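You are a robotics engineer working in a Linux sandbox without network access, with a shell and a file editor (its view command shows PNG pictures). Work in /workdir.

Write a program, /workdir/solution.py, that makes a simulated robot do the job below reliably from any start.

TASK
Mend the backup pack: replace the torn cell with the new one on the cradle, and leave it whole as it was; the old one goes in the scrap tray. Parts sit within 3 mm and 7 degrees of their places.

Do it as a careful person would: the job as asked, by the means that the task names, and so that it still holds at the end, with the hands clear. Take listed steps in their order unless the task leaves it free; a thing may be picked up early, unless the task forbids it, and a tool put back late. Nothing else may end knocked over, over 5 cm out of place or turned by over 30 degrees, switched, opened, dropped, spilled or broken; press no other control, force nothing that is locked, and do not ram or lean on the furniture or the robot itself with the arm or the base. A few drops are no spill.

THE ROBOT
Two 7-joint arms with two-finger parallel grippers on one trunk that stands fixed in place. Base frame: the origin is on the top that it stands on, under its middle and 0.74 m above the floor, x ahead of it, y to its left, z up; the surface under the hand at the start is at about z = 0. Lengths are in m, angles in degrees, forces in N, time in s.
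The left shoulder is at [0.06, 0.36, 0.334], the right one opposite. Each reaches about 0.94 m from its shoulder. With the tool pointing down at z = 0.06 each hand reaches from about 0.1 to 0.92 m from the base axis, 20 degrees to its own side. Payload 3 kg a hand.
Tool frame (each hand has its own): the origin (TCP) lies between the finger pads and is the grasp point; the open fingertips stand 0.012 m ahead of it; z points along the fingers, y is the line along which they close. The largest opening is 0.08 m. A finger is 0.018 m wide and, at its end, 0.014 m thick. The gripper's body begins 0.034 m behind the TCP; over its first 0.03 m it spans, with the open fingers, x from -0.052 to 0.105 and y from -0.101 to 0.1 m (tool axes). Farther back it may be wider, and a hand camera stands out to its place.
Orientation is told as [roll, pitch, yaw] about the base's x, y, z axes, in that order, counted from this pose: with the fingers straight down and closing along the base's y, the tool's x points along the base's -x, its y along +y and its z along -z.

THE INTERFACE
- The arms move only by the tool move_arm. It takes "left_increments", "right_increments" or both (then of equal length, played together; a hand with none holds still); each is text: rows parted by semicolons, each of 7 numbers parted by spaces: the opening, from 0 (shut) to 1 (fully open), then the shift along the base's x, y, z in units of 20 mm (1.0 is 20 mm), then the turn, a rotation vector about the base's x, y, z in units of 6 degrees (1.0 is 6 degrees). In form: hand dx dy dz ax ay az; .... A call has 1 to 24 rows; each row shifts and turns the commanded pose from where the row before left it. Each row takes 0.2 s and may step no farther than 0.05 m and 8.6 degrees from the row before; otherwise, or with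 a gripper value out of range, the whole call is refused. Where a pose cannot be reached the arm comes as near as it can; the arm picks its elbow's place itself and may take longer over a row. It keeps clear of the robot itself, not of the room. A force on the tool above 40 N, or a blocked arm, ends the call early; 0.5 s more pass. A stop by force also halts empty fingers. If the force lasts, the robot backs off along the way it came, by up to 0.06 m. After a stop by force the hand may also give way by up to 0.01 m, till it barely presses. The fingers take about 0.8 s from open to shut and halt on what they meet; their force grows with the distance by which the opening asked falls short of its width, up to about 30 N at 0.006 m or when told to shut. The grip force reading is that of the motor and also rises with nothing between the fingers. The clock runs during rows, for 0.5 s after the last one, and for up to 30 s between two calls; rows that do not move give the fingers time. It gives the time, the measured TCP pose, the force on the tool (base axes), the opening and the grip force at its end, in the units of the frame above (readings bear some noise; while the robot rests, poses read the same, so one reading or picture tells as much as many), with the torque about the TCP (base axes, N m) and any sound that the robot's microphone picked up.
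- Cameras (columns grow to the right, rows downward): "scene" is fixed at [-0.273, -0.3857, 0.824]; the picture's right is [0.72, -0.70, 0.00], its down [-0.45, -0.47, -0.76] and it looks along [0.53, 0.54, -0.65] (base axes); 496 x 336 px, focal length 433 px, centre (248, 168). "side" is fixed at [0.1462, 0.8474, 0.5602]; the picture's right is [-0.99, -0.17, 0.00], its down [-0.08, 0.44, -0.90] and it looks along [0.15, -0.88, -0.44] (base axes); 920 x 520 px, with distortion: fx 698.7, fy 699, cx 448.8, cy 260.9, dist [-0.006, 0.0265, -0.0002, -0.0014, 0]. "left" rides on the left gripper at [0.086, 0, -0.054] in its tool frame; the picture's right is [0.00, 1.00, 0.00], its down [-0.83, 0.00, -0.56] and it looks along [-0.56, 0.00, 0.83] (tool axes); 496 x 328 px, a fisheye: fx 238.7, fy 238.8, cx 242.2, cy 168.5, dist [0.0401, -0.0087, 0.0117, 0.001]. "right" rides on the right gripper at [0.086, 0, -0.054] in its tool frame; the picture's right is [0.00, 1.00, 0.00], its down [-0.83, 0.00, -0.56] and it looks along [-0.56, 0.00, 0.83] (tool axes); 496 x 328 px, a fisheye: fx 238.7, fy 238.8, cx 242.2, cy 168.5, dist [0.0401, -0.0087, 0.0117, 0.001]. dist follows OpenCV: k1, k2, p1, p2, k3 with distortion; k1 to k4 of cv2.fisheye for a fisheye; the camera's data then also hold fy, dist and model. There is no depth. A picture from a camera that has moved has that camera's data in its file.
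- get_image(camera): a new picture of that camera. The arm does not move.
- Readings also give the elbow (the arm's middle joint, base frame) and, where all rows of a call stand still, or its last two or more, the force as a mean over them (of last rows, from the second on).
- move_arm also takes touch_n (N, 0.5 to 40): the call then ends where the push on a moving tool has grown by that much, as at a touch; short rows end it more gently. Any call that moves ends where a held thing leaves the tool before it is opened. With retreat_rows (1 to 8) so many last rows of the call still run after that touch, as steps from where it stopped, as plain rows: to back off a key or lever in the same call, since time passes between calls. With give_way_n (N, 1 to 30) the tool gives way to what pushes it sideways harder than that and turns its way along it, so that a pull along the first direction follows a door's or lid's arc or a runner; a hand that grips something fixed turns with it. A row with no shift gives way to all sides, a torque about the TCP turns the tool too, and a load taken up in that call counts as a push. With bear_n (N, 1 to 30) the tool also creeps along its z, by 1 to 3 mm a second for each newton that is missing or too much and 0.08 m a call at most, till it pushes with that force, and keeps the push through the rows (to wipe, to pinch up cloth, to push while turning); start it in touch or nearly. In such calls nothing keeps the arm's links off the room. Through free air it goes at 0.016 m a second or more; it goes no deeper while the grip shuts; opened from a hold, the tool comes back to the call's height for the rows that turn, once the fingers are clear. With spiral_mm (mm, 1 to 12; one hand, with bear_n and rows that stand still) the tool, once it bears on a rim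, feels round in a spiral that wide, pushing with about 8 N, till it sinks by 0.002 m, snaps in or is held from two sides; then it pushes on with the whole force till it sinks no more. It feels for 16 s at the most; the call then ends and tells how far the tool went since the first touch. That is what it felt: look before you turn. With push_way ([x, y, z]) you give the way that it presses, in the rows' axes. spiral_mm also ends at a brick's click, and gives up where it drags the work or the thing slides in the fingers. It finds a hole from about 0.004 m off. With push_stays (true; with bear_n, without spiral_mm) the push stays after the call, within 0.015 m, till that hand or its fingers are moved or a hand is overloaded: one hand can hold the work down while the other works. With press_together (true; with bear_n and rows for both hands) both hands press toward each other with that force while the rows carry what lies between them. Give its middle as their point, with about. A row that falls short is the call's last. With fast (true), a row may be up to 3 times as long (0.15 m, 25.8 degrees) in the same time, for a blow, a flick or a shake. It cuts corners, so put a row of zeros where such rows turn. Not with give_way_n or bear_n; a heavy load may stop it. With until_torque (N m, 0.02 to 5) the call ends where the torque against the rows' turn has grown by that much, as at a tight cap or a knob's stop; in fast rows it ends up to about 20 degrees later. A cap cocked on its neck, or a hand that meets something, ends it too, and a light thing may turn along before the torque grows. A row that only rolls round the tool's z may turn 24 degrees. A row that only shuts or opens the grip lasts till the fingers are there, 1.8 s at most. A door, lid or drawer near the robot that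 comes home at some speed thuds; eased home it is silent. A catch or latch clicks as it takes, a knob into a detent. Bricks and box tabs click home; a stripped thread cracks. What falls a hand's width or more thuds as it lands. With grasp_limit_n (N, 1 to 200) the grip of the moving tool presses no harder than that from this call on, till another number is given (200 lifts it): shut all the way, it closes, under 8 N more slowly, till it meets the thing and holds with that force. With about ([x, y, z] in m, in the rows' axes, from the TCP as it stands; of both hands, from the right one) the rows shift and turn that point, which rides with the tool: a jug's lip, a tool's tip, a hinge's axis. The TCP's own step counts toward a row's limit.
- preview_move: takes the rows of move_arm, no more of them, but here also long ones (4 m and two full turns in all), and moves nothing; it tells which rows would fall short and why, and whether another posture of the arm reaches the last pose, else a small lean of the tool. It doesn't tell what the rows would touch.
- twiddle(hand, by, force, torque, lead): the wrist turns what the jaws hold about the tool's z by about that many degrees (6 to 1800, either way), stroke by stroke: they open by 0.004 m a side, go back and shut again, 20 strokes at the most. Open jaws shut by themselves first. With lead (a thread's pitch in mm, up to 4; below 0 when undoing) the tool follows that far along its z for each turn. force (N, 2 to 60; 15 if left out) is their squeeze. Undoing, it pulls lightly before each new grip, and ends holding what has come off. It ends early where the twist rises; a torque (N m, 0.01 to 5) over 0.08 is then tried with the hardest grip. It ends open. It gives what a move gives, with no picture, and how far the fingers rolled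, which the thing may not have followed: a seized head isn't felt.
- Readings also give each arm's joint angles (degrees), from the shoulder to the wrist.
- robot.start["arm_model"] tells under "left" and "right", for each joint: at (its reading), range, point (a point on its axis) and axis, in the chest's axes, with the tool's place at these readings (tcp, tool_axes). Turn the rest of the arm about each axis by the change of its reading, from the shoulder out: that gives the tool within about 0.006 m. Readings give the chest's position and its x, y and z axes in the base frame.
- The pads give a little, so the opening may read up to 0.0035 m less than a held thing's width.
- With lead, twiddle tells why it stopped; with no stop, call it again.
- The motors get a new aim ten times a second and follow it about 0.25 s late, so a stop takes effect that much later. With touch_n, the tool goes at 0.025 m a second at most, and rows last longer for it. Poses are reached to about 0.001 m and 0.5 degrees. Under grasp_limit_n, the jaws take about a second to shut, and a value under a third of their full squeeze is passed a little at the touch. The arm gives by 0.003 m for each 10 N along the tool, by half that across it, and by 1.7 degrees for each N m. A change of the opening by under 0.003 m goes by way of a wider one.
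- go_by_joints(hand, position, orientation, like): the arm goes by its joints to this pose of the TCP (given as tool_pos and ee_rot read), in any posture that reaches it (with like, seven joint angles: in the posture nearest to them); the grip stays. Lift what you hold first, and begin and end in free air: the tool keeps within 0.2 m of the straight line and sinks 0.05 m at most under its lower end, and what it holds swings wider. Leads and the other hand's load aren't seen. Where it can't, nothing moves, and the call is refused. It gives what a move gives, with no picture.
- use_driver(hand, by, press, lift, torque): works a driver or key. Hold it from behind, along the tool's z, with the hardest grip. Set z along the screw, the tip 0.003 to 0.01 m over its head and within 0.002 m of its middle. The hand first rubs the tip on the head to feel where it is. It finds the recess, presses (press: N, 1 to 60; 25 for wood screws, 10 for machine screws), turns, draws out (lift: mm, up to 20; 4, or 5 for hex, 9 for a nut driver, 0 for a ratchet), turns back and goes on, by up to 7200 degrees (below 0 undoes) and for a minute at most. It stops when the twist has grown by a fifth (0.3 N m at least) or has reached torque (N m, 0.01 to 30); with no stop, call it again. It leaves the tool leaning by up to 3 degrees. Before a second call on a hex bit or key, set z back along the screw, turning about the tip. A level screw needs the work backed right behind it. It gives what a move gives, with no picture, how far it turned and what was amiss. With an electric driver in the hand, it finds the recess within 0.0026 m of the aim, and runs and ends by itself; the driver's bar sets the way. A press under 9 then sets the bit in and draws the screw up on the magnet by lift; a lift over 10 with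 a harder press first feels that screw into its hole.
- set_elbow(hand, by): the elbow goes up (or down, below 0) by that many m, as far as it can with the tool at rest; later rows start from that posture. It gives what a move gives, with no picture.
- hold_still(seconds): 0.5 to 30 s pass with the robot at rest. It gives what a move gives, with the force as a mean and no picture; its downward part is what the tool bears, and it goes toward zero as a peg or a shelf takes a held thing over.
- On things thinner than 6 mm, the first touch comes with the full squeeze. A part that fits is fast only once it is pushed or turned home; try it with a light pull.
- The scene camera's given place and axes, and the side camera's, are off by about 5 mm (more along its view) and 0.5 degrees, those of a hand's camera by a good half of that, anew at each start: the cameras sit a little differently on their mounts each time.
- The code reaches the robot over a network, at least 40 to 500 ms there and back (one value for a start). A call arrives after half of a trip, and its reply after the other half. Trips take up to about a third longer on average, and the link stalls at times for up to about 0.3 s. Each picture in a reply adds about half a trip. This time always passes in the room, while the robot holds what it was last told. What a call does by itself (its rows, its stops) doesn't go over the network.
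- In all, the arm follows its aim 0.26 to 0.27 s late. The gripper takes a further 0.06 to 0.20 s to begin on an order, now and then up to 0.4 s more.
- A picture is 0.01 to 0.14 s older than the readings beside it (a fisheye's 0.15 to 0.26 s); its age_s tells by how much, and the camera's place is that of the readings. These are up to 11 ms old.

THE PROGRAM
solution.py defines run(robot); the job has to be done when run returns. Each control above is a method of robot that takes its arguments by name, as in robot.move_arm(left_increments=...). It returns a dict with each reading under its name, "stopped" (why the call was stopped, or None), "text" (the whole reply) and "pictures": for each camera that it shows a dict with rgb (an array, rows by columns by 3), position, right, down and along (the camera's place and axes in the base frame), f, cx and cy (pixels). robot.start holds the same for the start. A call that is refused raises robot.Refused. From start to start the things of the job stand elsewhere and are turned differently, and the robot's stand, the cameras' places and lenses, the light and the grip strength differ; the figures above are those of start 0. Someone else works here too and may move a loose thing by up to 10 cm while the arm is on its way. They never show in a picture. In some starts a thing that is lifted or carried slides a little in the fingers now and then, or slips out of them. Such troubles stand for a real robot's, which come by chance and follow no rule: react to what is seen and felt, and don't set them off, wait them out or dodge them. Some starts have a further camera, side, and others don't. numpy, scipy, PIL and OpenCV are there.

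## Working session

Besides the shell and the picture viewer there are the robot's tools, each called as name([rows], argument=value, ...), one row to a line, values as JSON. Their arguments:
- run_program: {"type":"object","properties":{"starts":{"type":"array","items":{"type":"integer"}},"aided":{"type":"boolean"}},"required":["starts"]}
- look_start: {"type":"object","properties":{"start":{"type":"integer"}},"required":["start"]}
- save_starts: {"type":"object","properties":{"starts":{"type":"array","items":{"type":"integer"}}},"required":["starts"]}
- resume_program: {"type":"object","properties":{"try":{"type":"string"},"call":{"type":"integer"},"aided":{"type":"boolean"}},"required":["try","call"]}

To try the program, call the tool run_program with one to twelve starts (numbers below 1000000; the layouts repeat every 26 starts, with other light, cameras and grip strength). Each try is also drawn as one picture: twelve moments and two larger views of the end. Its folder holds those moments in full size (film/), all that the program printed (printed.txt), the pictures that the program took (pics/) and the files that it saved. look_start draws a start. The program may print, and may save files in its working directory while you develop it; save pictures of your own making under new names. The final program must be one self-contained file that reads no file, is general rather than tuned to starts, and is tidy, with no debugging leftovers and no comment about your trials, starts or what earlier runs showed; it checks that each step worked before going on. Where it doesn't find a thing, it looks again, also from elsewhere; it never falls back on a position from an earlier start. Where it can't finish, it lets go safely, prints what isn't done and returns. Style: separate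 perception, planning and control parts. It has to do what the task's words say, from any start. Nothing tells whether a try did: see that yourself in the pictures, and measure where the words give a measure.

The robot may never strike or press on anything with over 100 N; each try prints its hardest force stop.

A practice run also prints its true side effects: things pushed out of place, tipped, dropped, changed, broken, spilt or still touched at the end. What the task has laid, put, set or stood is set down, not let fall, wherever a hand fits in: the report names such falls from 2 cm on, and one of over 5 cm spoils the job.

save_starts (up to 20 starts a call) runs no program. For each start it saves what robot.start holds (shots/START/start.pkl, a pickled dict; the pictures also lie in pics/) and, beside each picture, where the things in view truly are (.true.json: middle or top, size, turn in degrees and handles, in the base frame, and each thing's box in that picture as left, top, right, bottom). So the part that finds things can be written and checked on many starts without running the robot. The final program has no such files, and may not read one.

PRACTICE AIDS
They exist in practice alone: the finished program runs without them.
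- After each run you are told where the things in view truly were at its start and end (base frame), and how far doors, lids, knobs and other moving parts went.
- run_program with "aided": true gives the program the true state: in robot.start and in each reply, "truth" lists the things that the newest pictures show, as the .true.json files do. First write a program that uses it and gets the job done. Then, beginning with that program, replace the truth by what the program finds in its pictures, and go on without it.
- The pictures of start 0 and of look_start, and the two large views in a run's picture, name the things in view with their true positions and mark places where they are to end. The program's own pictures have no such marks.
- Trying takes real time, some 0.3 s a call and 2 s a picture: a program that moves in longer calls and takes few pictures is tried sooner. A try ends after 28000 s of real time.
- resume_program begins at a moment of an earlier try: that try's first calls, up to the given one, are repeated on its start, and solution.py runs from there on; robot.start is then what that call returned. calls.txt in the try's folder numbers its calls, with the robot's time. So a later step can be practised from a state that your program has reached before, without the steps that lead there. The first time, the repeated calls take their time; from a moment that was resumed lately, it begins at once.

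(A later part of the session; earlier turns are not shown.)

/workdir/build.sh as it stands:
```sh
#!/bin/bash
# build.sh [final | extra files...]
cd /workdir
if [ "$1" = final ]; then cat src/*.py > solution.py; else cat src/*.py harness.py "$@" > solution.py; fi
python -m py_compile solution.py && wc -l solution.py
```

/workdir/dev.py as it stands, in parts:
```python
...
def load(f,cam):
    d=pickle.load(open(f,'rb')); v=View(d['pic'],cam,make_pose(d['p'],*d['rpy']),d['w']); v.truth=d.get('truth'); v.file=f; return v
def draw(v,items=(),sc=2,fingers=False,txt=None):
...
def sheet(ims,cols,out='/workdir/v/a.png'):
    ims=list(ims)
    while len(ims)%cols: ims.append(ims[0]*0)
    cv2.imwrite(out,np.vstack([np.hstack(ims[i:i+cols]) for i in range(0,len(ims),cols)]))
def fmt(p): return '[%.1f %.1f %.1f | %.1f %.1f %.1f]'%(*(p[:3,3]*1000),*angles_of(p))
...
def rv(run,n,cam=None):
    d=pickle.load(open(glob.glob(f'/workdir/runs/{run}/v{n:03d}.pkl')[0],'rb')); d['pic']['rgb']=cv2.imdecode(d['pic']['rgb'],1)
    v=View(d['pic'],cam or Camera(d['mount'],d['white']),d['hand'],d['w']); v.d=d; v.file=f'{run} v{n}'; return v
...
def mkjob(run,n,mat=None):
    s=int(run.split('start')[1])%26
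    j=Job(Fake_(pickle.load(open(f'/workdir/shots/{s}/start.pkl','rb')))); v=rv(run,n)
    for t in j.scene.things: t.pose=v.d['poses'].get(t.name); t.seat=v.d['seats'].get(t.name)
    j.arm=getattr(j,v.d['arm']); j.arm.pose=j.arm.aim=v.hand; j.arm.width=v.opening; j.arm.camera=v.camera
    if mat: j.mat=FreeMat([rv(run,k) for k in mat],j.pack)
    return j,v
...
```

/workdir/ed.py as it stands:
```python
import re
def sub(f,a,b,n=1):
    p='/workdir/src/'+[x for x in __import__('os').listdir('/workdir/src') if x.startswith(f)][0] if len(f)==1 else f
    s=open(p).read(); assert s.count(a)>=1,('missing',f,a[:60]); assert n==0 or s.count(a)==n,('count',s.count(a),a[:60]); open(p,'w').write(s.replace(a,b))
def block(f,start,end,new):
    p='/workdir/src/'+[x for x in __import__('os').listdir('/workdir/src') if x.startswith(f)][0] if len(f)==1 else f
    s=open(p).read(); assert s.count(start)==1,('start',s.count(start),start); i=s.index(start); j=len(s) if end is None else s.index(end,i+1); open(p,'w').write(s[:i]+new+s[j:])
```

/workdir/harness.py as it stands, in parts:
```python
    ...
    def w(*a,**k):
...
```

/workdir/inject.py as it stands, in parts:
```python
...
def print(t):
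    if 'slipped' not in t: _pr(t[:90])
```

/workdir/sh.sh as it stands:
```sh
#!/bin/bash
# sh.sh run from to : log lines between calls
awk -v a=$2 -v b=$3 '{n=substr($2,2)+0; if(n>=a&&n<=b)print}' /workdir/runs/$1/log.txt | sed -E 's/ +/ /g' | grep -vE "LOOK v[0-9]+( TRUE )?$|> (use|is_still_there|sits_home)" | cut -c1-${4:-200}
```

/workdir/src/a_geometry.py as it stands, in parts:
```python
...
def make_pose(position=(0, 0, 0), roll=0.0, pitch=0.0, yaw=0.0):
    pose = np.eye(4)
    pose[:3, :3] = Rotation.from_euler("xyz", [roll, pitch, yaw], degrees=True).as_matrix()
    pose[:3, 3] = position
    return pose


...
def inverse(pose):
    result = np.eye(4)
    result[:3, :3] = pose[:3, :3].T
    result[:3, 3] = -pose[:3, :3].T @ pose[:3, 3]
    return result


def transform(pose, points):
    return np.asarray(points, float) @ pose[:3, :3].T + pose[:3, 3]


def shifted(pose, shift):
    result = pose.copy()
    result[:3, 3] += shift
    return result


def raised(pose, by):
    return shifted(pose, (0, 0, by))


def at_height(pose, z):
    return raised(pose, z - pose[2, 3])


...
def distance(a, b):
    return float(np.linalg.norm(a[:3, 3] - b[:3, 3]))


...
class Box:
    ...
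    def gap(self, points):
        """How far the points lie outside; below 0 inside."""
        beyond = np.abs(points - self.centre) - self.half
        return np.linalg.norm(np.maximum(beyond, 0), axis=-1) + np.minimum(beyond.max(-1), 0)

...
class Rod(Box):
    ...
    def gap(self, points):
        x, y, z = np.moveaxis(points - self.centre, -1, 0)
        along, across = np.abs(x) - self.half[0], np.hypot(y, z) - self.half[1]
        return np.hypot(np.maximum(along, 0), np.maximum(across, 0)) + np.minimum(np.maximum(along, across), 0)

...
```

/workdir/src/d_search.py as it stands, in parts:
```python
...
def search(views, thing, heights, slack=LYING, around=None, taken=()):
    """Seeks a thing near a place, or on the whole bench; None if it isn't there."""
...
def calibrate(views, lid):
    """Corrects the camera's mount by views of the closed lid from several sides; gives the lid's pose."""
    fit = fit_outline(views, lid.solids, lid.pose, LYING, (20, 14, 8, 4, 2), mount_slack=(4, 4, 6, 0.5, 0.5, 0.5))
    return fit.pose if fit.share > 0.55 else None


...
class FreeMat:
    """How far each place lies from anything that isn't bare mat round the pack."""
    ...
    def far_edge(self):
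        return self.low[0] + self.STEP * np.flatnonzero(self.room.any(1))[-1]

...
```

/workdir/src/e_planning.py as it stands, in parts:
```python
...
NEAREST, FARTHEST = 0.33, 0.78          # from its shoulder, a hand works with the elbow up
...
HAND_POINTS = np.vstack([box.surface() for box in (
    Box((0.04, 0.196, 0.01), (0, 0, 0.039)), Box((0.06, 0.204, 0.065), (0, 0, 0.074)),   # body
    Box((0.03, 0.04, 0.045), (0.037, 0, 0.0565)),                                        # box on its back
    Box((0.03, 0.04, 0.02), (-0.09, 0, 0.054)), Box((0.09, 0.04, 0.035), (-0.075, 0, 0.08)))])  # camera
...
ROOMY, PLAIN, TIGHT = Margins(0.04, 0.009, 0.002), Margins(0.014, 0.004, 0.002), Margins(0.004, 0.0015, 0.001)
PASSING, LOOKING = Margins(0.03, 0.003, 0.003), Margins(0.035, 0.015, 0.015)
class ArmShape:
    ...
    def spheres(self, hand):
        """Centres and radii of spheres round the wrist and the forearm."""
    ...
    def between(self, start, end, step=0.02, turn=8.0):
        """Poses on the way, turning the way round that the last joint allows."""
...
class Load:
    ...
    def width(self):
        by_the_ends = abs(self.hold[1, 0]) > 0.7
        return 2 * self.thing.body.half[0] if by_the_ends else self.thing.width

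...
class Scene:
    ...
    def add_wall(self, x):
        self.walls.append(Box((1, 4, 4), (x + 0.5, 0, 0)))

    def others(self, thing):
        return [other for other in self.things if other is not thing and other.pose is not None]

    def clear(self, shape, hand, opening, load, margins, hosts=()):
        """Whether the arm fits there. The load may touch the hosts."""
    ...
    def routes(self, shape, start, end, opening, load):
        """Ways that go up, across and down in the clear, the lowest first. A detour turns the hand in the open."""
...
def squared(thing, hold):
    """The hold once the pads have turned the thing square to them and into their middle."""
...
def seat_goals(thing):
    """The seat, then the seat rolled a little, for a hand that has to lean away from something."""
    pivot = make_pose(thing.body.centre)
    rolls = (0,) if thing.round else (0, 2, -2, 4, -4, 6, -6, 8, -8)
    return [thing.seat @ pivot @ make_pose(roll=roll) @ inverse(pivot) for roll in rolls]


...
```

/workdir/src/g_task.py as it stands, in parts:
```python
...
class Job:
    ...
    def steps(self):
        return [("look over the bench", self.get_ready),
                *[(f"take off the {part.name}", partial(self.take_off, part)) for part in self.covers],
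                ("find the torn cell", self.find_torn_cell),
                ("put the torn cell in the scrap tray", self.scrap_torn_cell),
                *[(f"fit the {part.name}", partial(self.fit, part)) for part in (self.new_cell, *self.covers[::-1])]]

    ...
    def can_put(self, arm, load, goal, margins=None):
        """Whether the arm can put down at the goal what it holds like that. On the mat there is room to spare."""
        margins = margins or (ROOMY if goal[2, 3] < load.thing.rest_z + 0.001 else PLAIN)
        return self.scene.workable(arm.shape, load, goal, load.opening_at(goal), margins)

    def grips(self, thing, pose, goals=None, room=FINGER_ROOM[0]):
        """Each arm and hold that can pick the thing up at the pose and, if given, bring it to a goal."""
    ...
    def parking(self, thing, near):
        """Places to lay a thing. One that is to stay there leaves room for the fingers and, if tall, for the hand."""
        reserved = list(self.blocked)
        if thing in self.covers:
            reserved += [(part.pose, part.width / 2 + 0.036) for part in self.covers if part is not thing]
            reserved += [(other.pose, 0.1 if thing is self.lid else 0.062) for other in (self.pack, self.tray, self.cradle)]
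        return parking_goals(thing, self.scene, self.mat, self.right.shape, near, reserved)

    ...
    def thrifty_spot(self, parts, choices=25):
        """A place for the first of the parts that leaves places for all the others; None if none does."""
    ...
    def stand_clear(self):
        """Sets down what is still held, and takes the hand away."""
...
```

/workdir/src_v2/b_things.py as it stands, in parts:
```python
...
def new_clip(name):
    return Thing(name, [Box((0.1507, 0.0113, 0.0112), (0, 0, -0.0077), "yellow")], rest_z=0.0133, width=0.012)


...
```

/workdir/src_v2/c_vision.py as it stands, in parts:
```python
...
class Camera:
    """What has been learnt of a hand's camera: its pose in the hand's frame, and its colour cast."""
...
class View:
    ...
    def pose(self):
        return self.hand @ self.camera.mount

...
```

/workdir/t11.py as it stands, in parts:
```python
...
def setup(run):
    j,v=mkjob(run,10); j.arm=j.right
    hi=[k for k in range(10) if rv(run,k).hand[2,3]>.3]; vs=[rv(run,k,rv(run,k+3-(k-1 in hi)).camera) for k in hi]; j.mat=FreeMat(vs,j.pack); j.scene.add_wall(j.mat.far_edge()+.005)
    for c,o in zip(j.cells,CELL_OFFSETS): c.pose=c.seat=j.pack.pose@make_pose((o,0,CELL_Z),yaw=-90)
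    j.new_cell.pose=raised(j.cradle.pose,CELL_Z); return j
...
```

View /workdir/v/a.png

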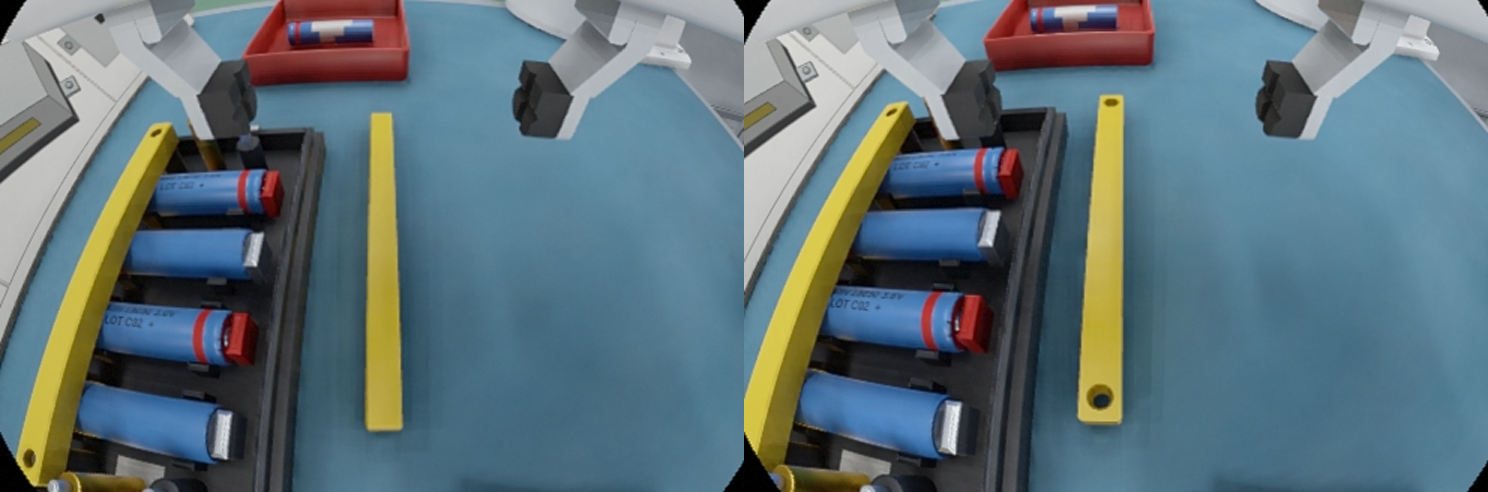

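```bash
cd /workdir && python -c "
from dev import *
for n in (4,5): print(n,[(t['name'],t.get('centre'),t.get('tilt')) for t in rv('018_start127',n).d['truth'] or []], rv('018_start127',n).d['truth'] is None)
"; tail -3 runs/018_start127/calls.txt | cut -c1-200; ls runs/018_start127 runs/018_start127/pics | head -40
```

```text
4 [('cell', [0.348, 0.018, 0.017], 90), ('cell', [0.349, -0.014, 0.017], 90), ('cell', [0.347, -0.047, 0.017], 90), ('cell', [0.347, -0.078, 0.017], 90), ('cell clip', [0.266, -0.064, 0.006], 90), ('cell clip', [0.37, -0.03, 0.032], 0), ('pack lid', [0.432, 0.199, 0.035], 0), ('torn cell', [0.305, -0.249, 0.013], 90), ('scrap', None, None), ('cradle', [0.21, 0.077, 0.008], 0), ('scrap tray', [0.303, -0.25, 0.013], 0), ('pack leaflet', [0.552, -0.127, 0.133], 0), ('module cell', [0.263, -0.488, 0.037], 0), ('module cell', [0.303, -0.488, 0.037], 180)] False
5 [] False
383 528.3 s move_arm
384 530.1 s move_arm
385 530.3 s get_image
runs/018_start127:
calls.txt
film
film.png
joints.txt
log.txt
pics
printed.txt
solution.py
v000.pkl
v001.pkl
v002.pkl
v003.pkl
v004.pkl
v005.pkl

runs/018_start127/pics:
368_left.json
368_left.png
369_left.json
369_left.png
382_left.json
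382_left.png
396_left.json
396_left.png
409_left.json
409_left.png
423_left.json
423_left.png
432_left.json
432_left.png
```

```bash
cd /workdir && cat > mkresume.py <<'EOF'
"""mkresume.py RUN VIEW FIRST_STEP [LAST_STEP]: writes resume.py, which restores the job's state as of that view."""
from dev import *
import base64,zlib
run,n,first=sys.argv[1],int(sys.argv[2]),int(sys.argv[3]); last=int(sys.argv[4]) if len(sys.argv)>4 else first
ds=[pickle.load(open(f'/workdir/runs/{run}/v{k:03d}.pkl','rb')) for k in range(n+1)]
cams={d['arm']:(d['mount'],d['white']) for d in ds}
allv=[pickle.load(open(f,'rb')) for f in sorted(glob.glob(f'/workdir/runs/{run}/v*.pkl'))]
cams={d['arm']:(d['mount'],d['white']) for d in allv}
j,v=mkjob(run,n)
if not any(d['arm']=='left' for d in allv[8:]):
    cam=Camera(*cams['left']); vs=[rv(run,k,cam) for k in range(8) if allv[k]['arm']=='left' and allv[k]['hand'][2,3]<.25]
    j.lid.pose=j.lid.seat; calibrate(vs,j.lid); cams['left']=(cam.mount,cam.white)
C={k:Camera(*c) for k,c in cams.items()}
mat=FreeMat([rv(run,k,C[ds[k]['arm']]) for k in range(12) if ds[k]['hand'][2,3]>.3],j.pack)
blob=base64.b64encode(zlib.compress(pickle.dumps(dict(cams=cams,low=mat.low,room=mat.room.astype(np.float16),poses=v.d['poses'],seats=v.d['seats'],arm=v.d['arm'])))).decode()
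open('resume.py','w').write(f'''
import base64 as _b, zlib as _z
def _restore(robot):
    d=_pk.loads(_z.decompress(_b.b64decode({blob!r}))); j=Job(robot)
    for t in j.scene.things: t.pose=d['poses'].get(t.name); t.seat=d['seats'].get(t.name)
    for k,c in d['cams'].items(): getattr(j,k).camera=Camera(*c)
    j.arm=getattr(j,d['arm']); j.mat=FreeMat.__new__(FreeMat); j.mat.low=d['low']; j.mat.room=d['room'].astype(float); j.scene.add_wall(j.mat.far_edge()+.005)
    return j
def _run(robot):
    j=_restore(robot)
    for name,step in j.steps()[{first}:{last}+1]:
        try: step(); print('done',name)
        except GiveUp as e: print('gave up',name,e); break
    j.stand_clear()
''')
print('call',v.d['call'],v.d['arm'],[s[0] for s in j.steps()[first:last+1]])
EOF
grep -E "#32[0-4] " runs/016_start127/log.txt | grep LOOK | cut -c1-60; grep -E "> move" runs/016_start127/log.txt | cut -c1-60
```

```text
 453.6 #323    LOOK v51 TRUE cell clip [0.266, -0.064, 0.006
  91.6 #63 > move(lid, ., .)
 144.7 #97 > move(board, ., .)
 214.8 #141 > move(near clip, ., .)
 278.8 #191 > move(far clip, ., .)
 314.9 #220 > move(torn cell, ., .)
 375.5 #259 > move(new cell, ., .)
 411.9 #288 > move(far clip, ., .)
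 450.1 #318 > move(near clip, ., .)
```

```bash
cd /workdir && python mkresume.py 016_start127 51 9 11 && ./build.sh resume.py
```

```text
call 323 left ['fit the near clip', 'fit the board', 'fit the lid']
1667 solution.py
```

resume_program(try="018_start127", call=385, aided=true)

```text
start 127: the program ran to its end; ended at 900 s after 269 calls; force stops 6, the hardest at 43 N; side effects: none; picture: runs/019_start127/film.png
truly, at the start (base frame, m): cell middle [0.211, 0.077, 0.017], turned -104.0 degrees; pack lid middle [0.348, -0.03, 0.049], turned -90.0 degrees; scrap top [0.303, -0.25, 0.004], turned -90.0 degrees; pack leaflet middle [0.552, -0.127, 0.133], turned -89.0 degrees; scrap tray middle [0.303, -0.25, 0.013], turned -90.0 degrees; thumb nut middle [0.483, -0.49, 0.007], turned -90.0 degrees; module cell middle [0.303, -0.488, 0.037], turned 51.0 degrees
truly, at the end (base frame, m): 
Trying again: the fingers met something on their way to the near clip.
Trying again: the fingers didn't close on the near clip.
Trying again: the fingers didn't close on the near clip.
Trying again: no hand gets at the near clip.
Trying again: the fingers met something on their way to the near clip.
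Trying again: the fingers didn't close on the near clip.
Trying again: the fingers didn't close on the near clip.
Trying again: the fingers didn't close on the near clip.
done fit the near clip
done fit the board
done fit the lid
```

```bash
cd /workdir && ./sh.sh 019_start127 0 210 170 | grep -E "search_anyhow|choose_grip|!!|heard|sits_home|push_home|fit \(v[0-9]+\) " | head -60
```

```text
 0.0 #1 = choose_grip(near clip, ([325.8 -30.0 40.0|0.0 0.0 90.1],[326.1 -30.0 40.0|2.0 0.0 90.1],[325.6 -30.0 40.0|-2.0 0.0 90.1],[326.4 -30.0 40.0|4.0 0.0 90.1],[325.3 
 531.7 #4 fit (v0) near clip n=1 None share 0.01 like 0.75
 539.7 #11 = search_anyhow((v1,v2), near clip, [265.8 -60.6 13.3|0.0 0.0 90.2], (far clip)) -> [273.5 -63.2 13.3|0.0 0.0 90.1]
 539.7 #12 = choose_grip(near clip, ([325.8 -30.0 40.0|0.0 0.0 90.1],[326.1 -30.0 40.0|2.0 0.0 90.1],[325.6 -30.0 40.0|-2.0 0.0 90.1],[326.4 -30.0 40.0|4.0 0.0 90.1],[325
 547.2 #16 fit (v3) near clip n=1 [273.0 -64.0 13.3|0.0 0.0 90.2] share 0.74 like 1.00
 558.8 #26 !! Mishap in pick_up: the fingers met something on their way to the near clip
 568.8 #34 = search_anyhow((v4,v5), near clip, [273.0 -64.0 13.3|0.0 0.0 90.2], (far clip)) -> [273.8 -66.1 22.4|-0.4 -8.4 90.2]
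 568.8 #35 = choose_grip(near clip, ([325.8 -30.0 40.0|0.0 0.0 90.1],[326.1 -30.0 40.0|2.0 0.0 90.1],[325.6 -30.0 40.0|-2.0 0.0 90.1],[326.4 -30.0 40.0|4.0 0.0 90.1],[325
 575.7 #39 fit (v6) near clip n=1 [272.9 -69.3 21.9|-0.5 -8.3 90.9] share 0.82 like 1.00
 588.0 #47 !! Mishap in pick_up: the fingers didn't close on the near clip
 596.4 #54 = search_anyhow((v7,v8), near clip, [272.9 -69.3 21.9|-0.5 -8.3 90.9], (far clip)) -> [273.6 -61.8 26.4|-0.5 9.7 90.1]
 596.4 #55 = choose_grip(near clip, ([325.8 -30.0 40.0|0.0 0.0 90.1],[326.1 -30.0 40.0|2.0 0.0 90.1],[325.6 -30.0 40.0|-2.0 0.0 90.1],[326.4 -30.0 40.0|4.0 0.0 90.1],[325
 603.7 #59 fit (v9) near clip n=1 [272.4 -62.2 26.4|-0.6 9.7 89.6] share 0.62 like 1.00
 617.0 #68 !! Mishap in pick_up: the fingers didn't close on the near clip
 625.9 #75 = search_anyhow((v10,v11), near clip, [272.4 -62.2 26.4|-0.6 9.7 89.6], (far clip)) -> [385.7 -30.0 10.9|-18.5 -2.5 91.5]
 625.9 #75 !! Mishap in choose_grip: no hand gets at the near clip
 636.3 #84 = search_anyhow((v12,v13), near clip, [385.7 -30.0 10.9|-18.5 -2.5 91.5], (far clip)) -> [273.9 -64.1 13.3|0.0 0.0 90.0]
 636.3 #85 = choose_grip(near clip, ([325.8 -30.0 40.0|0.0 0.0 90.1],[326.1 -30.0 40.0|2.0 0.0 90.1],[325.6 -30.0 40.0|-2.0 0.0 90.1],[326.4 -30.0 40.0|4.0 0.0 90.1],[325
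 641.6 #89 fit (v14) near clip n=1 [273.1 -64.1 13.3|0.0 0.0 90.2] share 0.75 like 1.00
 652.2 #97 !! Mishap in pick_up: the fingers met something on their way to the near clip
 662.2 #105 = search_anyhow((v15,v16), near clip, [273.1 -64.1 13.3|0.0 0.0 90.2], (far clip)) -> [273.7 -66.4 24.7|-0.2 -10.0 90.3]
 662.2 #106 = choose_grip(near clip, ([325.8 -30.0 40.0|0.0 0.0 90.1],[326.1 -30.0 40.0|2.0 0.0 90.1],[325.6 -30.0 40.0|-2.0 0.0 90.1],[326.4 -30.0 40.0|4.0 0.0 90.1],[32
 669.2 #110 fit (v17) near clip n=1 [272.1 -64.9 25.0|-0.5 -10.0 91.8] share 0.75 like 1.00
 680.6 #117 !! Mishap in pick_up: the fingers didn't close on the near clip
 690.1 #125 = search_anyhow((v18,v19), near clip, [272.1 -64.9 25.0|-0.5 -10.0 91.8], (far clip)) -> [273.7 -62.1 23.6|0.1 7.8 90.3]
 690.1 #126 = choose_grip(near clip, ([325.8 -30.0 40.0|0.0 0.0 90.1],[326.1 -30.0 40.0|2.0 0.0 90.1],[325.6 -30.0 40.0|-2.0 0.0 90.1],[326.4 -30.0 40.0|4.0 0.0 90.1],[32
 697.5 #130 fit (v20) near clip n=1 [272.8 -62.7 23.7|0.0 7.8 89.6] share 0.65 like 1.00
 709.8 #138 !! Mishap in pick_up: the fingers didn't close on the near clip
 719.6 #146 = search_anyhow((v21,v22), near clip, [272.8 -62.7 23.7|0.0 7.8 89.6], (far clip)) -> [273.6 -64.5 21.2|-0.3 -4.2 90.1]
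 719.6 #147 = choose_grip(near clip, ([325.8 -30.0 40.0|0.0 0.0 90.1],[326.1 -30.0 40.0|2.0 0.0 90.1],[325.6 -30.0 40.0|-2.0 0.0 90.1],[326.4 -30.0 40.0|4.0 0.0 90.1],[32
 726.8 #151 fit (v23) near clip n=1 [272.9 -62.5 21.4|-0.4 -4.2 90.9] share 0.91 like 1.00
 739.5 #159 !! Mishap in pick_up: the fingers didn't close on the near clip
 749.0 #167 = search_anyhow((v24,v25), near clip, [272.9 -62.5 21.4|-0.4 -4.2 90.9], (far clip)) -> [366.2 -29.9 47.6|1.8 4.2 87.9]
 749.0 #168 = choose_grip(near clip, ([325.8 -30.0 40.0|0.0 0.0 90.1],[326.1 -30.0 40.0|2.0 0.0 90.1],[325.6 -30.0 40.0|-2.0 0.0 90.1],[326.4 -30.0 40.0|4.0 0.0 90.1],[32
 756.0 #172 fit (v26) near clip n=1 [369.4 -28.4 47.3|2.0 4.1 90.5] share 0.82 like 1.00
 764.7 #177 . l n5 p[368.9, -28.3, 62.3] r[-1.9, -4.1, -89.4] F[-0.1, 0.3, -0.6] w10.9 s7 ** heard: pop
 766.0 #179 fit (v27) near clip n=50 [369.0 -30.6 86.9|1.9 -0.9 90.5] share 0.90 like 1.00
 768.9 #183 fit (v28) near clip n=50 [325.2 -31.5 100.5|-0.1 -0.1 89.9] share 0.92 like 1.00
 774.0 #186 fit (v29) near clip n=50 [327.0 -29.7 52.3|-0.0 0.2 90.0] share 0.92 like 1.00
 774.0 #186 > push_home([326.1 -28.3 45.4|-0.1 -4.6 -90.2], False)
 780.0 #190 . l n8 T p[325.9, -27.4, 46.9] r[-0.3, -4.5, -90.1] F[1.8, -1.2, -2.5] w10.9 s4 ** heard: snap | stopped in row 8 (left hand): TOUCH
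 780.0 #190 = push_home -> True
 786.4 #195 fit (v30) near clip n=1 [325.5 -29.4 41.4|0.1 -0.9 90.3] share 0.93 like 1.00
 786.4 #195 = sits_home -> True
 808.9 #205 = choose_grip(board, ([347.8 -30.0 56.0|0.0 0.0 90.1],[348.3 -30.0 56.0|2.0 0.0 90.1],[347.4 -30.0 56.0|-2.0 0.0 90.1],[348.8 -30.0 56.0|4.0 0.0 90.1],[346.9 
 816.8 #210 fit (v31) board n=2 [264.8 219.6 15.0|0.0 0.0 90.3] share 0.89 like 1.00
```

```bash
cd /workdir && cat > t16.py <<'EOF'
from dev import *
c=new_clip('c'); run='019_start127'
p=make_pose((.2731,-.0641,.0133),yaw=90.2)
sheet([draw(rv(run,n),[(c.solids,p)],sc=1.6) for n in (14,23,21,22)],2)
EOF
python t16.py
```

```text
(no output)
```

View /workdir/v/a.png

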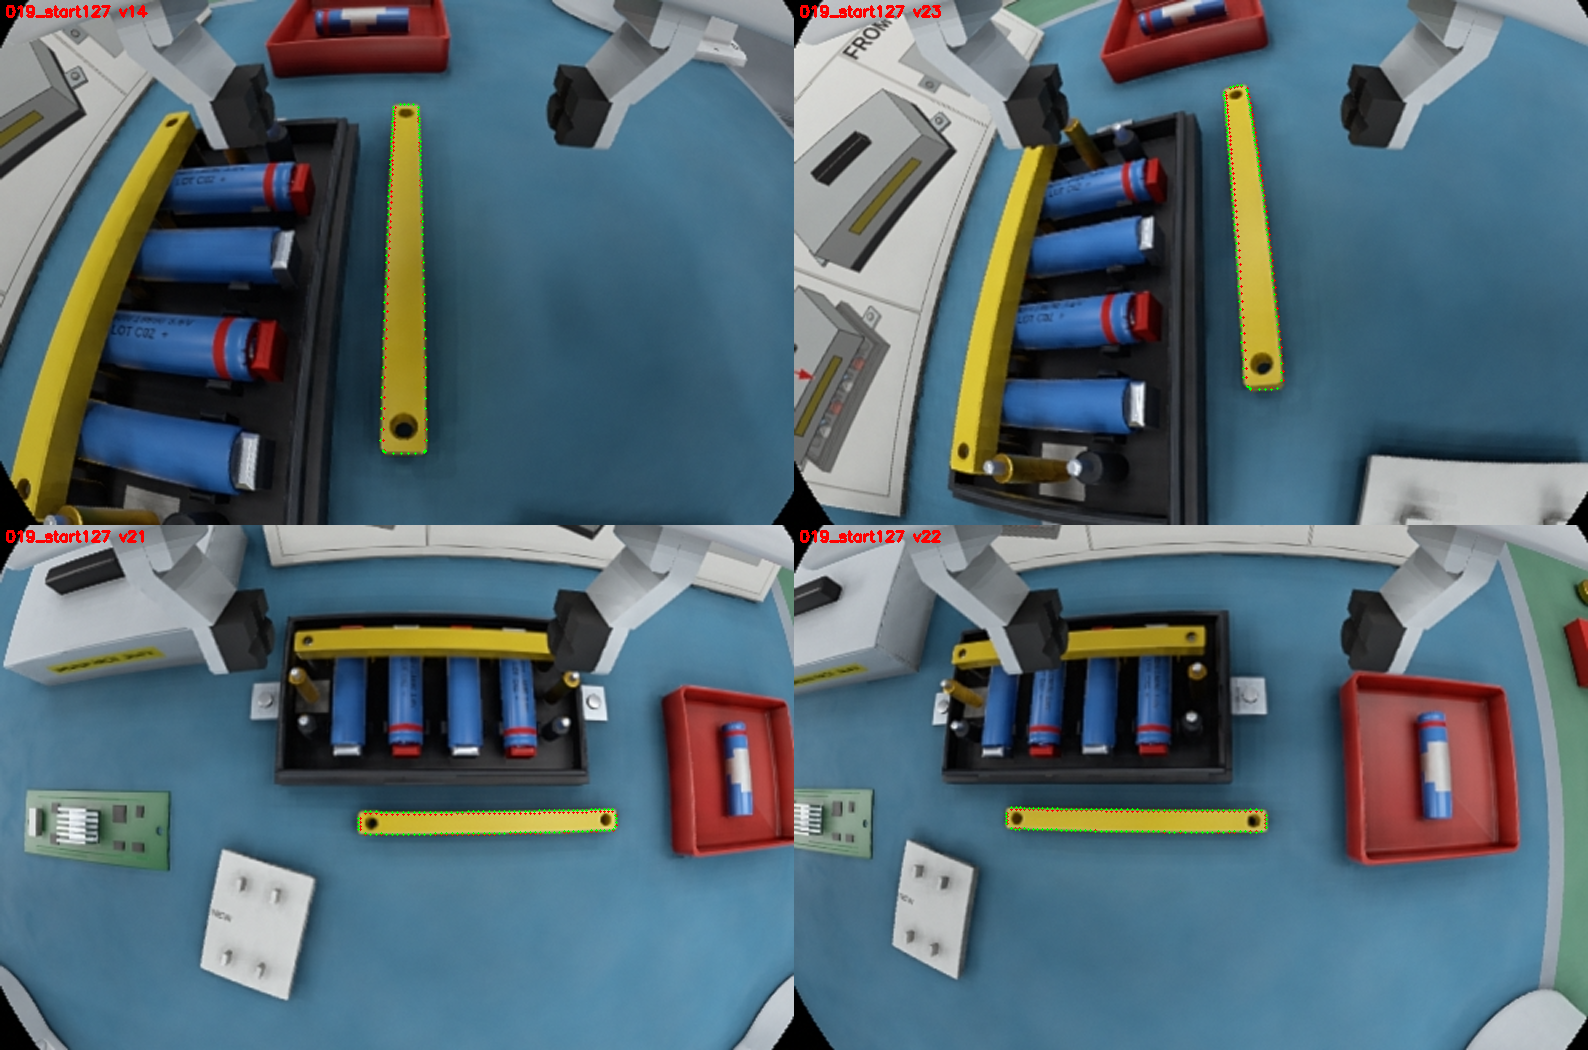

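```bash
cd /workdir && cat > hc.py <<'EOF'
import re,glob,sys
for d in sorted(glob.glob('runs/%s*'%sys.argv[1])):
    out=[];name=None;held=False
    for l in open(d+'/log.txt'):
        m=re.search(r'> move\(([a-z ]+)',l)
        if m: out.append([m[1][:4],0,''])
        m=re.search(r'\. ([lr]) n\d+ T? ?p\[([-\d.]+), ([-\d.]+), ([-\d.]+)\].* w([\d.]+)',l)
        if '> pick_up' in l: held=False
        if '= measure_hold' in l: held=True
        if 'sits_home' in l or 'slipped' in l or '> set_down' in l: held=False
        if m and out and held and float(m[5])<70: out[-1][1]=max(out[-1][1],float(m[4])); out[-1][2]=m[1]
    print(d[5:],' '.join('%s:%s%.0f'%(a,c,b) for a,b,c in out))
EOF
python hc.py 015; cat t11.py
```

```text
015_start0 lid:r146 boar:r102 near:r83 far :r86 torn:l79 new :r87 far :r99 near:r101 boar:r120 lid:r139
015_start14 lid:r145 boar:r105 near:r85 far :r85 torn:l81 new :r85 far :r101 near:r98 boar:r118 lid:r139
015_start17 lid:r144 boar:r234 near:r85 far :r286 torn:l81 new :r270 far :r298 near:r100 boar:r209 lid:r139
015_start24 lid:r144 boar:r105 near:r87 far :r86 torn:r82 new :r84 far :r97 near:r97 boar:r120 lid:r142
015_start53 lid:r146 boar:r103 near:r86 far :r87 torn:l80 new :r86 far :r98 near:r99 boar:r120 lid:r138
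015_start54 lid:r148 boar:r104 near:r87 far :r176 torn:l82 new :r86 far :r160 near:r99 boar:r118 lid:r142
015_start55 lid:r144 boar:r106 near:r87 far :r84 torn:l82 new :l86 far :r100 near:r99 boar:r120 lid:r139
015_start56 lid:r143 boar:r103 near:r87 far :r87 torn:l79 new :r85 far :r98 near:r97 boar:l117 lid:l145
015_start59 lid:r144 boar:r101 near:r86 far :r86 torn:r80 new :r86 far :r99 near:r100 boar:r118 lid:r138
015_start72 lid:r146 boar:r105 near:r87 far :r86 torn:r81 new :r87 far :r100 near:r98 boar:r116 lid:r140
015_start77 lid:r146 boar:r105 near:r85 far :r86 torn:r80 new :r87 far :r98 near:r98 boar:r118 lid:r139
015_start8 lid:r145 boar:r103 near:r85 far :r129 torn:r82 new :r129 far :r331
# offline whole plan on recorded overviews
from dev import *
import time
S=lambda p:None if p is None else '(%.0f %.0f %.0f)'%(p[0,3]*1000,p[1,3]*1000,yaw_of(p))
H=lambda g:None if g is None else g[0].name[0]+','.join('%d'%round(a) for a in angles_of(inverse(g[1].hold))).replace('0,0,180','').replace('0,0,-180','').replace('0,0,0','')
def setup(run):
    j,v=mkjob(run,10); j.arm=j.right
    hi=[k for k in range(10) if rv(run,k).hand[2,3]>.3]; vs=[rv(run,k,rv(run,k+3-(k-1 in hi)).camera) for k in hi]; j.mat=FreeMat(vs,j.pack); j.scene.add_wall(j.mat.far_edge()+.005)
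    for c,o in zip(j.cells,CELL_OFFSETS): c.pose=c.seat=j.pack.pose@make_pose((o,0,CELL_Z),yaw=-90)
    j.new_cell.pose=raised(j.cradle.pose,CELL_Z); return j
def plot(j):
    im=np.zeros((340,400,3),np.uint8); P=lambda p:np.c_[(0.62-p[:,1])*380,(0.8-p[:,0])*380].round().astype(np.int32)
    g=np.stack(np.meshgrid(0.8-np.arange(340)/380,0.62-np.arange(400)/380,[0.04],indexing='ij'),-1).reshape(-1,3)
    im[(j.mat.margin(g)>0).reshape(340,400)]=(110,70,20)
    for f in j.scene.robot+j.scene.walls: im[(f.gap(g)<0).reshape(340,400)]=(150,150,150)
    for t in j.scene.things:
        if t.pose is not None: cv2.polylines(im,[cv2.convexHull(P(transform(t.pose,t.surface)))],True,dict(white=(255,255,255),green=(0,255,0),yellow=(0,255,255),red=(0,0,255),blue=(255,150,0)).get(t.body.colour,(255,0,255)))
    return im
if __name__=='__main__':
  ims=[]
  for run in sys.argv[1:]:
    j=setup(run); n=j.new_cell
    out=run[-7:]+' wall%.0f'%(1000*(j.mat.far_edge()-j.pack.pose[0,3])); t=time.time()
    for c in j.covers:
        sp=j.thrifty_spot(j.covers[j.covers.index(c):]+[j.new_cell]); out+='!'*(sp is None); goals=[sp]*(sp is not None)+j.parking(c,j.pack.pose); g=next(j.grips(c,c.pose,goals),None)
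        if g: c.pose=next(x for x in goals if j.can_put(g[0],Load(c,squared(c,g[1].hold)),x)); j.arm=g[0]
        out+=f' {H(g)}{S(c.pose)}'
    j.torn_cell.pose=j.torn_cell.seat=j.cells[1].seat; j.cells[1].pose=None
    out+=' torn:'+str(H(next(j.grips(j.torn_cell,j.torn_cell.pose,tray_goals(j.torn_cell,j.tray)),None))); j.torn_cell.pose=None
    n.seat=j.torn_cell.seat; g=next(j.grips(n,n.pose,seat_goals(n)),None); out+=' new:'+str(H(g))
    if g is None:
        g=next(j.grips(n,n.pose),None); out+=' any:'+str(H(g))
        if g:
            m,sp=next(((m,s) for m in (None,PLAIN) for s in j.parking(n,n.seat) if j.can_put(g[0],g[1],s,m) and next(j.grips(n,s,seat_goals(n)),None)),(0,None)); out+=str(S(sp))+"PLAIN"*bool(m); n.pose=sp
    print(out,'%.1fs'%(time.time()-t),flush=True); ims.append(plot(j)); cv2.putText(ims[-1],run,(5,335),0,.5,(255,255,255))
  sheet(ims,5,os.environ.get('OUT','/workdir/v/a.png'))
```

```bash
cd /workdir && cat > t17.py <<'EOF'
# carry heights on offline plan
from t11 import *
def blockers(j,arm,a,b,load,z):
    out=set()
    for p in arm.shape.between(at_height(a,z),at_height(b,z)):
        p=raised(p,-.012); c,r=arm.shape.spheres(p)
        for i,o in enumerate(j.scene.robot+j.scene.walls+j.scene.others(load.thing)):
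            for n,pts,rr,m in (('arm',c,r,0 if o in j.scene.robot else .03),('hand',transform(p,HAND_POINTS),0,.003),('load',transform(p@load.hold,load.thing.surface),0,.003)):
                g=(o.gap(pts)-rr).min()
                if g<m: out.add((getattr(o,'name',str(i)),n,round(g*1000)))
    best={}
    for n,k,g in out: best[n,k]=min(g,best.get((n,k),99))
    return best
def carry(j,arm,load,p,q):
    a,b=[raised(x@inverse(load.hold),.05) for x in (p,q)]
    w=next(j.scene.routes(arm.shape,a,b,load.width(),load),None); z=w and max(x[2,3] for x in w)
    if z is None or z>max(a[2,3],b[2,3])+.045: print('  ',load.thing.name,arm.name,fmt(a),fmt(b),z and round(z,3),w and len(w),blockers(j,arm,a,b,load,max(a[2,3],b[2,3])+.02))
for run in sys.argv[1:]:
    j=setup(run); n=j.new_cell; print(run)
    for c in j.covers:
        sp=j.thrifty_spot(j.covers[j.covers.index(c):]+[j.new_cell]); goals=[sp]*(sp is not None)+j.parking(c,j.pack.pose); g=next(j.grips(c,c.pose,goals),None)
        held=Load(c,squared(c,g[1].hold)); q=next(x for x in goals if j.can_put(g[0],held,x)); j.arm=g[0]; carry(j,g[0],held,c.pose,q); c.pose=q
    n.seat=j.cells[1].seat; j.cells[1].pose=None
    g=next(j.grips(n,n.pose,seat_goals(n)),None)
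    if g: carry(j,g[0],g[1],n.pose,n.seat)
EOF
ls runs | grep -E "^01[2-5]" | tr '\n' ' '; python t17.py 015_start17 015_start54 015_start8 016_start121
```

```text
012_start10 012_start11 012_start12 012_start13 012_start14 012_start15 012_start16 012_start17 012_start18 012_start19 012_start20 012_start9 013_start0 013_start11 013_start14 013_start17 013_start21 013_start22 013_start23 013_start24 013_start25 013_start5 013_start6 013_start8 014_start17 015_start0 015_start14 015_start17 015_start24 015_start53 015_start54 015_start55 015_start56 015_start59 015_start72 015_start77 015_start8 015_start17
   board right [248.1 -29.7 108.0 | 0.0 0.0 90.3] [400.0 -260.0 67.0 | 0.0 0.0 60.3] 0.238 3 {('leaflet', 'load'): -1, ('leaflet', 'arm'): 20, ('leaflet', 'hand'): 0}
   far clip right [270.1 -29.6 90.0 | 0.0 0.0 90.3] [460.0 -280.0 63.3 | 0.0 0.0 60.3] 0.29 3 {('leaflet', 'arm'): -17, ('leaflet', 'hand'): -1, ('leaflet', 'load'): -1}
015_start54
   far clip right [319.6 19.7 90.0 | 0.0 0.0 89.6] [445.0 -220.0 63.3 | 0.0 0.0 89.6] 0.18 3 {('leaflet', 'hand'): -1, ('leaflet', 'arm'): 24}
015_start8
016_start121
   board right [247.9 -29.7 108.0 | 0.0 0.0 89.9] [400.0 -260.0 67.0 | 0.0 0.0 59.9] 0.238 3 {('leaflet', 'arm'): 18, ('leaflet', 'hand'): -1, ('leaflet', 'load'): -1}
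   near clip right [225.9 -29.6 90.0 | 0.0 0.0 89.9] [460.0 -280.0 63.3 | 0.0 0.0 59.9] 0.29 3 {('leaflet', 'arm'): -8, ('leaflet', 'hand'): -1, ('leaflet', 'load'): -1}
```

```bash
cd /workdir && rm -rf src_v3 && cp -r src src_v3 && python - <<'EOF'
from ed import *
block('e','    def routes(','def holds_for','''    def routes(self, shape, start, end, opening, load):
        """Ways that go up, across and down in the clear, the lowest first. A detour turns the hand in the open."""
        places = [make_pose((x, y, 0)) for x in np.arange(0.2, 0.41, 0.05) for y in np.arange(-0.24, 0.25, 0.06)
                  if np.linalg.norm((x, y) - shape.shoulder[:2]) > NEAREST - 0.02]
        places.sort(key=lambda place: distance(place, start) + distance(place, end))
        detours = [[]] + [[shifted(pose, place[:3, 3] - pose[:3, 3]) for pose in (start, end)] for place in places[:20]]
        lowest = max(start[2, 3], end[2, 3])
        for z, detour in itertools.product(lowest + np.array([0, 0.02, 0.04, 0.06, 0.09, 0.13, 0.2, 0.3]), detours):
            stops = [at_height(pose, z + 0.02 * bool(detour)) for pose in (start, *detour, end)]
            across = (raised(pose, -0.012) for a, b in zip(stops, stops[1:]) for pose in shape.between(a, b))
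            if (all(self.clear(shape, pose, opening, load, PASSING) for pose in across)
                    and all(self.clear(shape, pose, opening, load, TIGHT) for pose in shape.between(stops[-1], end))):
                yield stops + [end]


''')
EOF
sed -i 's/w=next(j.scene.routes(arm.shape,a,b,load.width(),load),None);/t=time.time(); w=next(j.scene.routes(arm.shape,a,b,load.width(),load),None); t=time.time()-t;/; s/if z is None or z>max(a\[2,3\],b\[2,3\])+.045: print(/if z is None or t>.5 or z>max(a[2,3],b[2,3])+.045: print("%.1fs"%t,/' t17.py; python t17.py 015_start17 015_start54 015_start8 016_start121; ./sh.sh 015_start8 250 330 130 | grep -E "\. [lr] |> " | grep -B3 -A2 -E "p\[[-0-9.]+, [-0-9.]+, 33[0-9]" | head -20
```

```text
015_start17
0.6s    board right [248.1 -29.7 108.0 | 0.0 0.0 90.3] [400.0 -260.0 67.0 | 0.0 0.0 60.3] 0.148 5 {('leaflet', 'load'): -1, ('leaflet', 'arm'): 20, ('leaflet', 'hand'): 0}
1.1s    far clip right [270.1 -29.6 90.0 | 0.0 0.0 90.3] [460.0 -280.0 63.3 | 0.0 0.0 60.3] 0.17 5 {('leaflet', 'hand'): -1, ('leaflet', 'arm'): -17, ('leaflet', 'load'): -1}
015_start54
015_start8
016_start121
0.6s    board right [247.9 -29.7 108.0 | 0.0 0.0 89.9] [400.0 -260.0 67.0 | 0.0 0.0 59.9] 0.148 5 {('leaflet', 'hand'): -1, ('leaflet', 'arm'): 18, ('leaflet', 'load'): -1}
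0.5s    near clip right [225.9 -29.6 90.0 | 0.0 0.0 89.9] [460.0 -280.0 63.3 | 0.0 0.0 59.9] 0.13 5 {('leaflet', 'hand'): -1, ('leaflet', 'arm'): -8, ('leaflet', 'load'): -1}
```

```bash
cd /workdir && python - <<'EOF'
from ed import *
sub('e','''        lowest = max(start[2, 3], end[2, 3])
        for z, detour in itertools.product(lowest + np.array([0, 0.02, 0.04, 0.06, 0.09, 0.13, 0.2, 0.3]), detours):
            stops = [at_height(pose, z + 0.02 * bool(detour)) for pose in (start, *detour, end)]
''','''        heights = max(start[2, 3], end[2, 3]) + np.array([0, 0.02, 0.04, 0.06, 0.09, 0.13, 0.2, 0.3])
        for z, detour in sorted(itertools.product(heights, detours), key=lambda way: way[0] + 0.025 * bool(way[1])):
            stops = [at_height(pose, z) for pose in (start, *detour, end)]
''')
EOF
python t17.py 015_start17 016_start121; python hc.py 016_start34; grep -A14 "> seat(\[37\|> seat(\[32\|> seat(\[27" runs/016_start34/log.txt | sed -E 's/ +/ /g' | grep -E "\. [lr] |> seat" | cut -c1-120 | head -12
```

```text
015_start17
1.0s    board right [248.1 -29.7 108.0 | 0.0 0.0 90.3] [400.0 -260.0 67.0 | 0.0 0.0 60.3] 0.148 5 {('leaflet', 'hand'): 0, ('leaflet', 'arm'): 20, ('leaflet', 'load'): -1}
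1.4s    far clip right [270.1 -29.6 90.0 | 0.0 0.0 90.3] [460.0 -280.0 63.3 | 0.0 0.0 60.3] 0.18 5 {('leaflet', 'arm'): -17, ('leaflet', 'hand'): -1, ('leaflet', 'load'): -1}
016_start121
0.9s    board right [247.9 -29.7 108.0 | 0.0 0.0 89.9] [400.0 -260.0 67.0 | 0.0 0.0 59.9] 0.148 5 {('leaflet', 'hand'): -1, ('leaflet', 'arm'): 18, ('leaflet', 'load'): -1}
0.8s    near clip right [225.9 -29.6 90.0 | 0.0 0.0 89.9] [460.0 -280.0 63.3 | 0.0 0.0 59.9] 0.13 5 {('leaflet', 'arm'): -8, ('leaflet', 'hand'): -1, ('leaflet', 'load'): -1}
016_start34 lid:r166 boar:r103 near:r107 far :r126 torn:r103 new :r133 far :r102 near:r99 boar:r119 lid:r138
 503.3 #380 > seat([326.0 20.1 40.0|0.0 0.0 90.4])
 507.3 #382 . r n12 p[325.2, 18.9, 99.1] r[0.0, -1.5, 90.2] F[-0.5, -0.6, 0.7] w11.4 s-4 
 509.2 #384 . r n2 p[325.9, 19.1, 90.6] r[-0.1, -2.6, 89.7] F[-0.1, 0.5, -0.3] w11.4 s-6 
 512.0 #385 . r n11 T p[326.2, 19.4, 52.8] r[-0.1, -2.6, 89.7] F[0.1, 0.4, 0.7] w11.4 s-9 
 513.8 #387 . r n1 p[326.3, 19.3, 52.6] r[-0.1, -1.9, 90.3] F[0.2, -0.2, 0.3] w11.4 s-8 
 514.6 #388 . r n1 p[326.3, 19.2, 52.4] r[0.3, -1.6, 90.3] F[0.1, 0.2, -0.3] w11.4 s-8 
 515.4 #389 . r n1 p[325.1, 19.9, 53.4] r[0.0, -1.2, 89.7] F[0.4, 0.6, -0.2] w11.4 s-8 
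 516.2 #390 . r n1 p[325.7, 19.0, 52.3] r[0.3, -1.6, 90.3] F[-0.1, 0.5, 0.2] w11.4 s-8 
```

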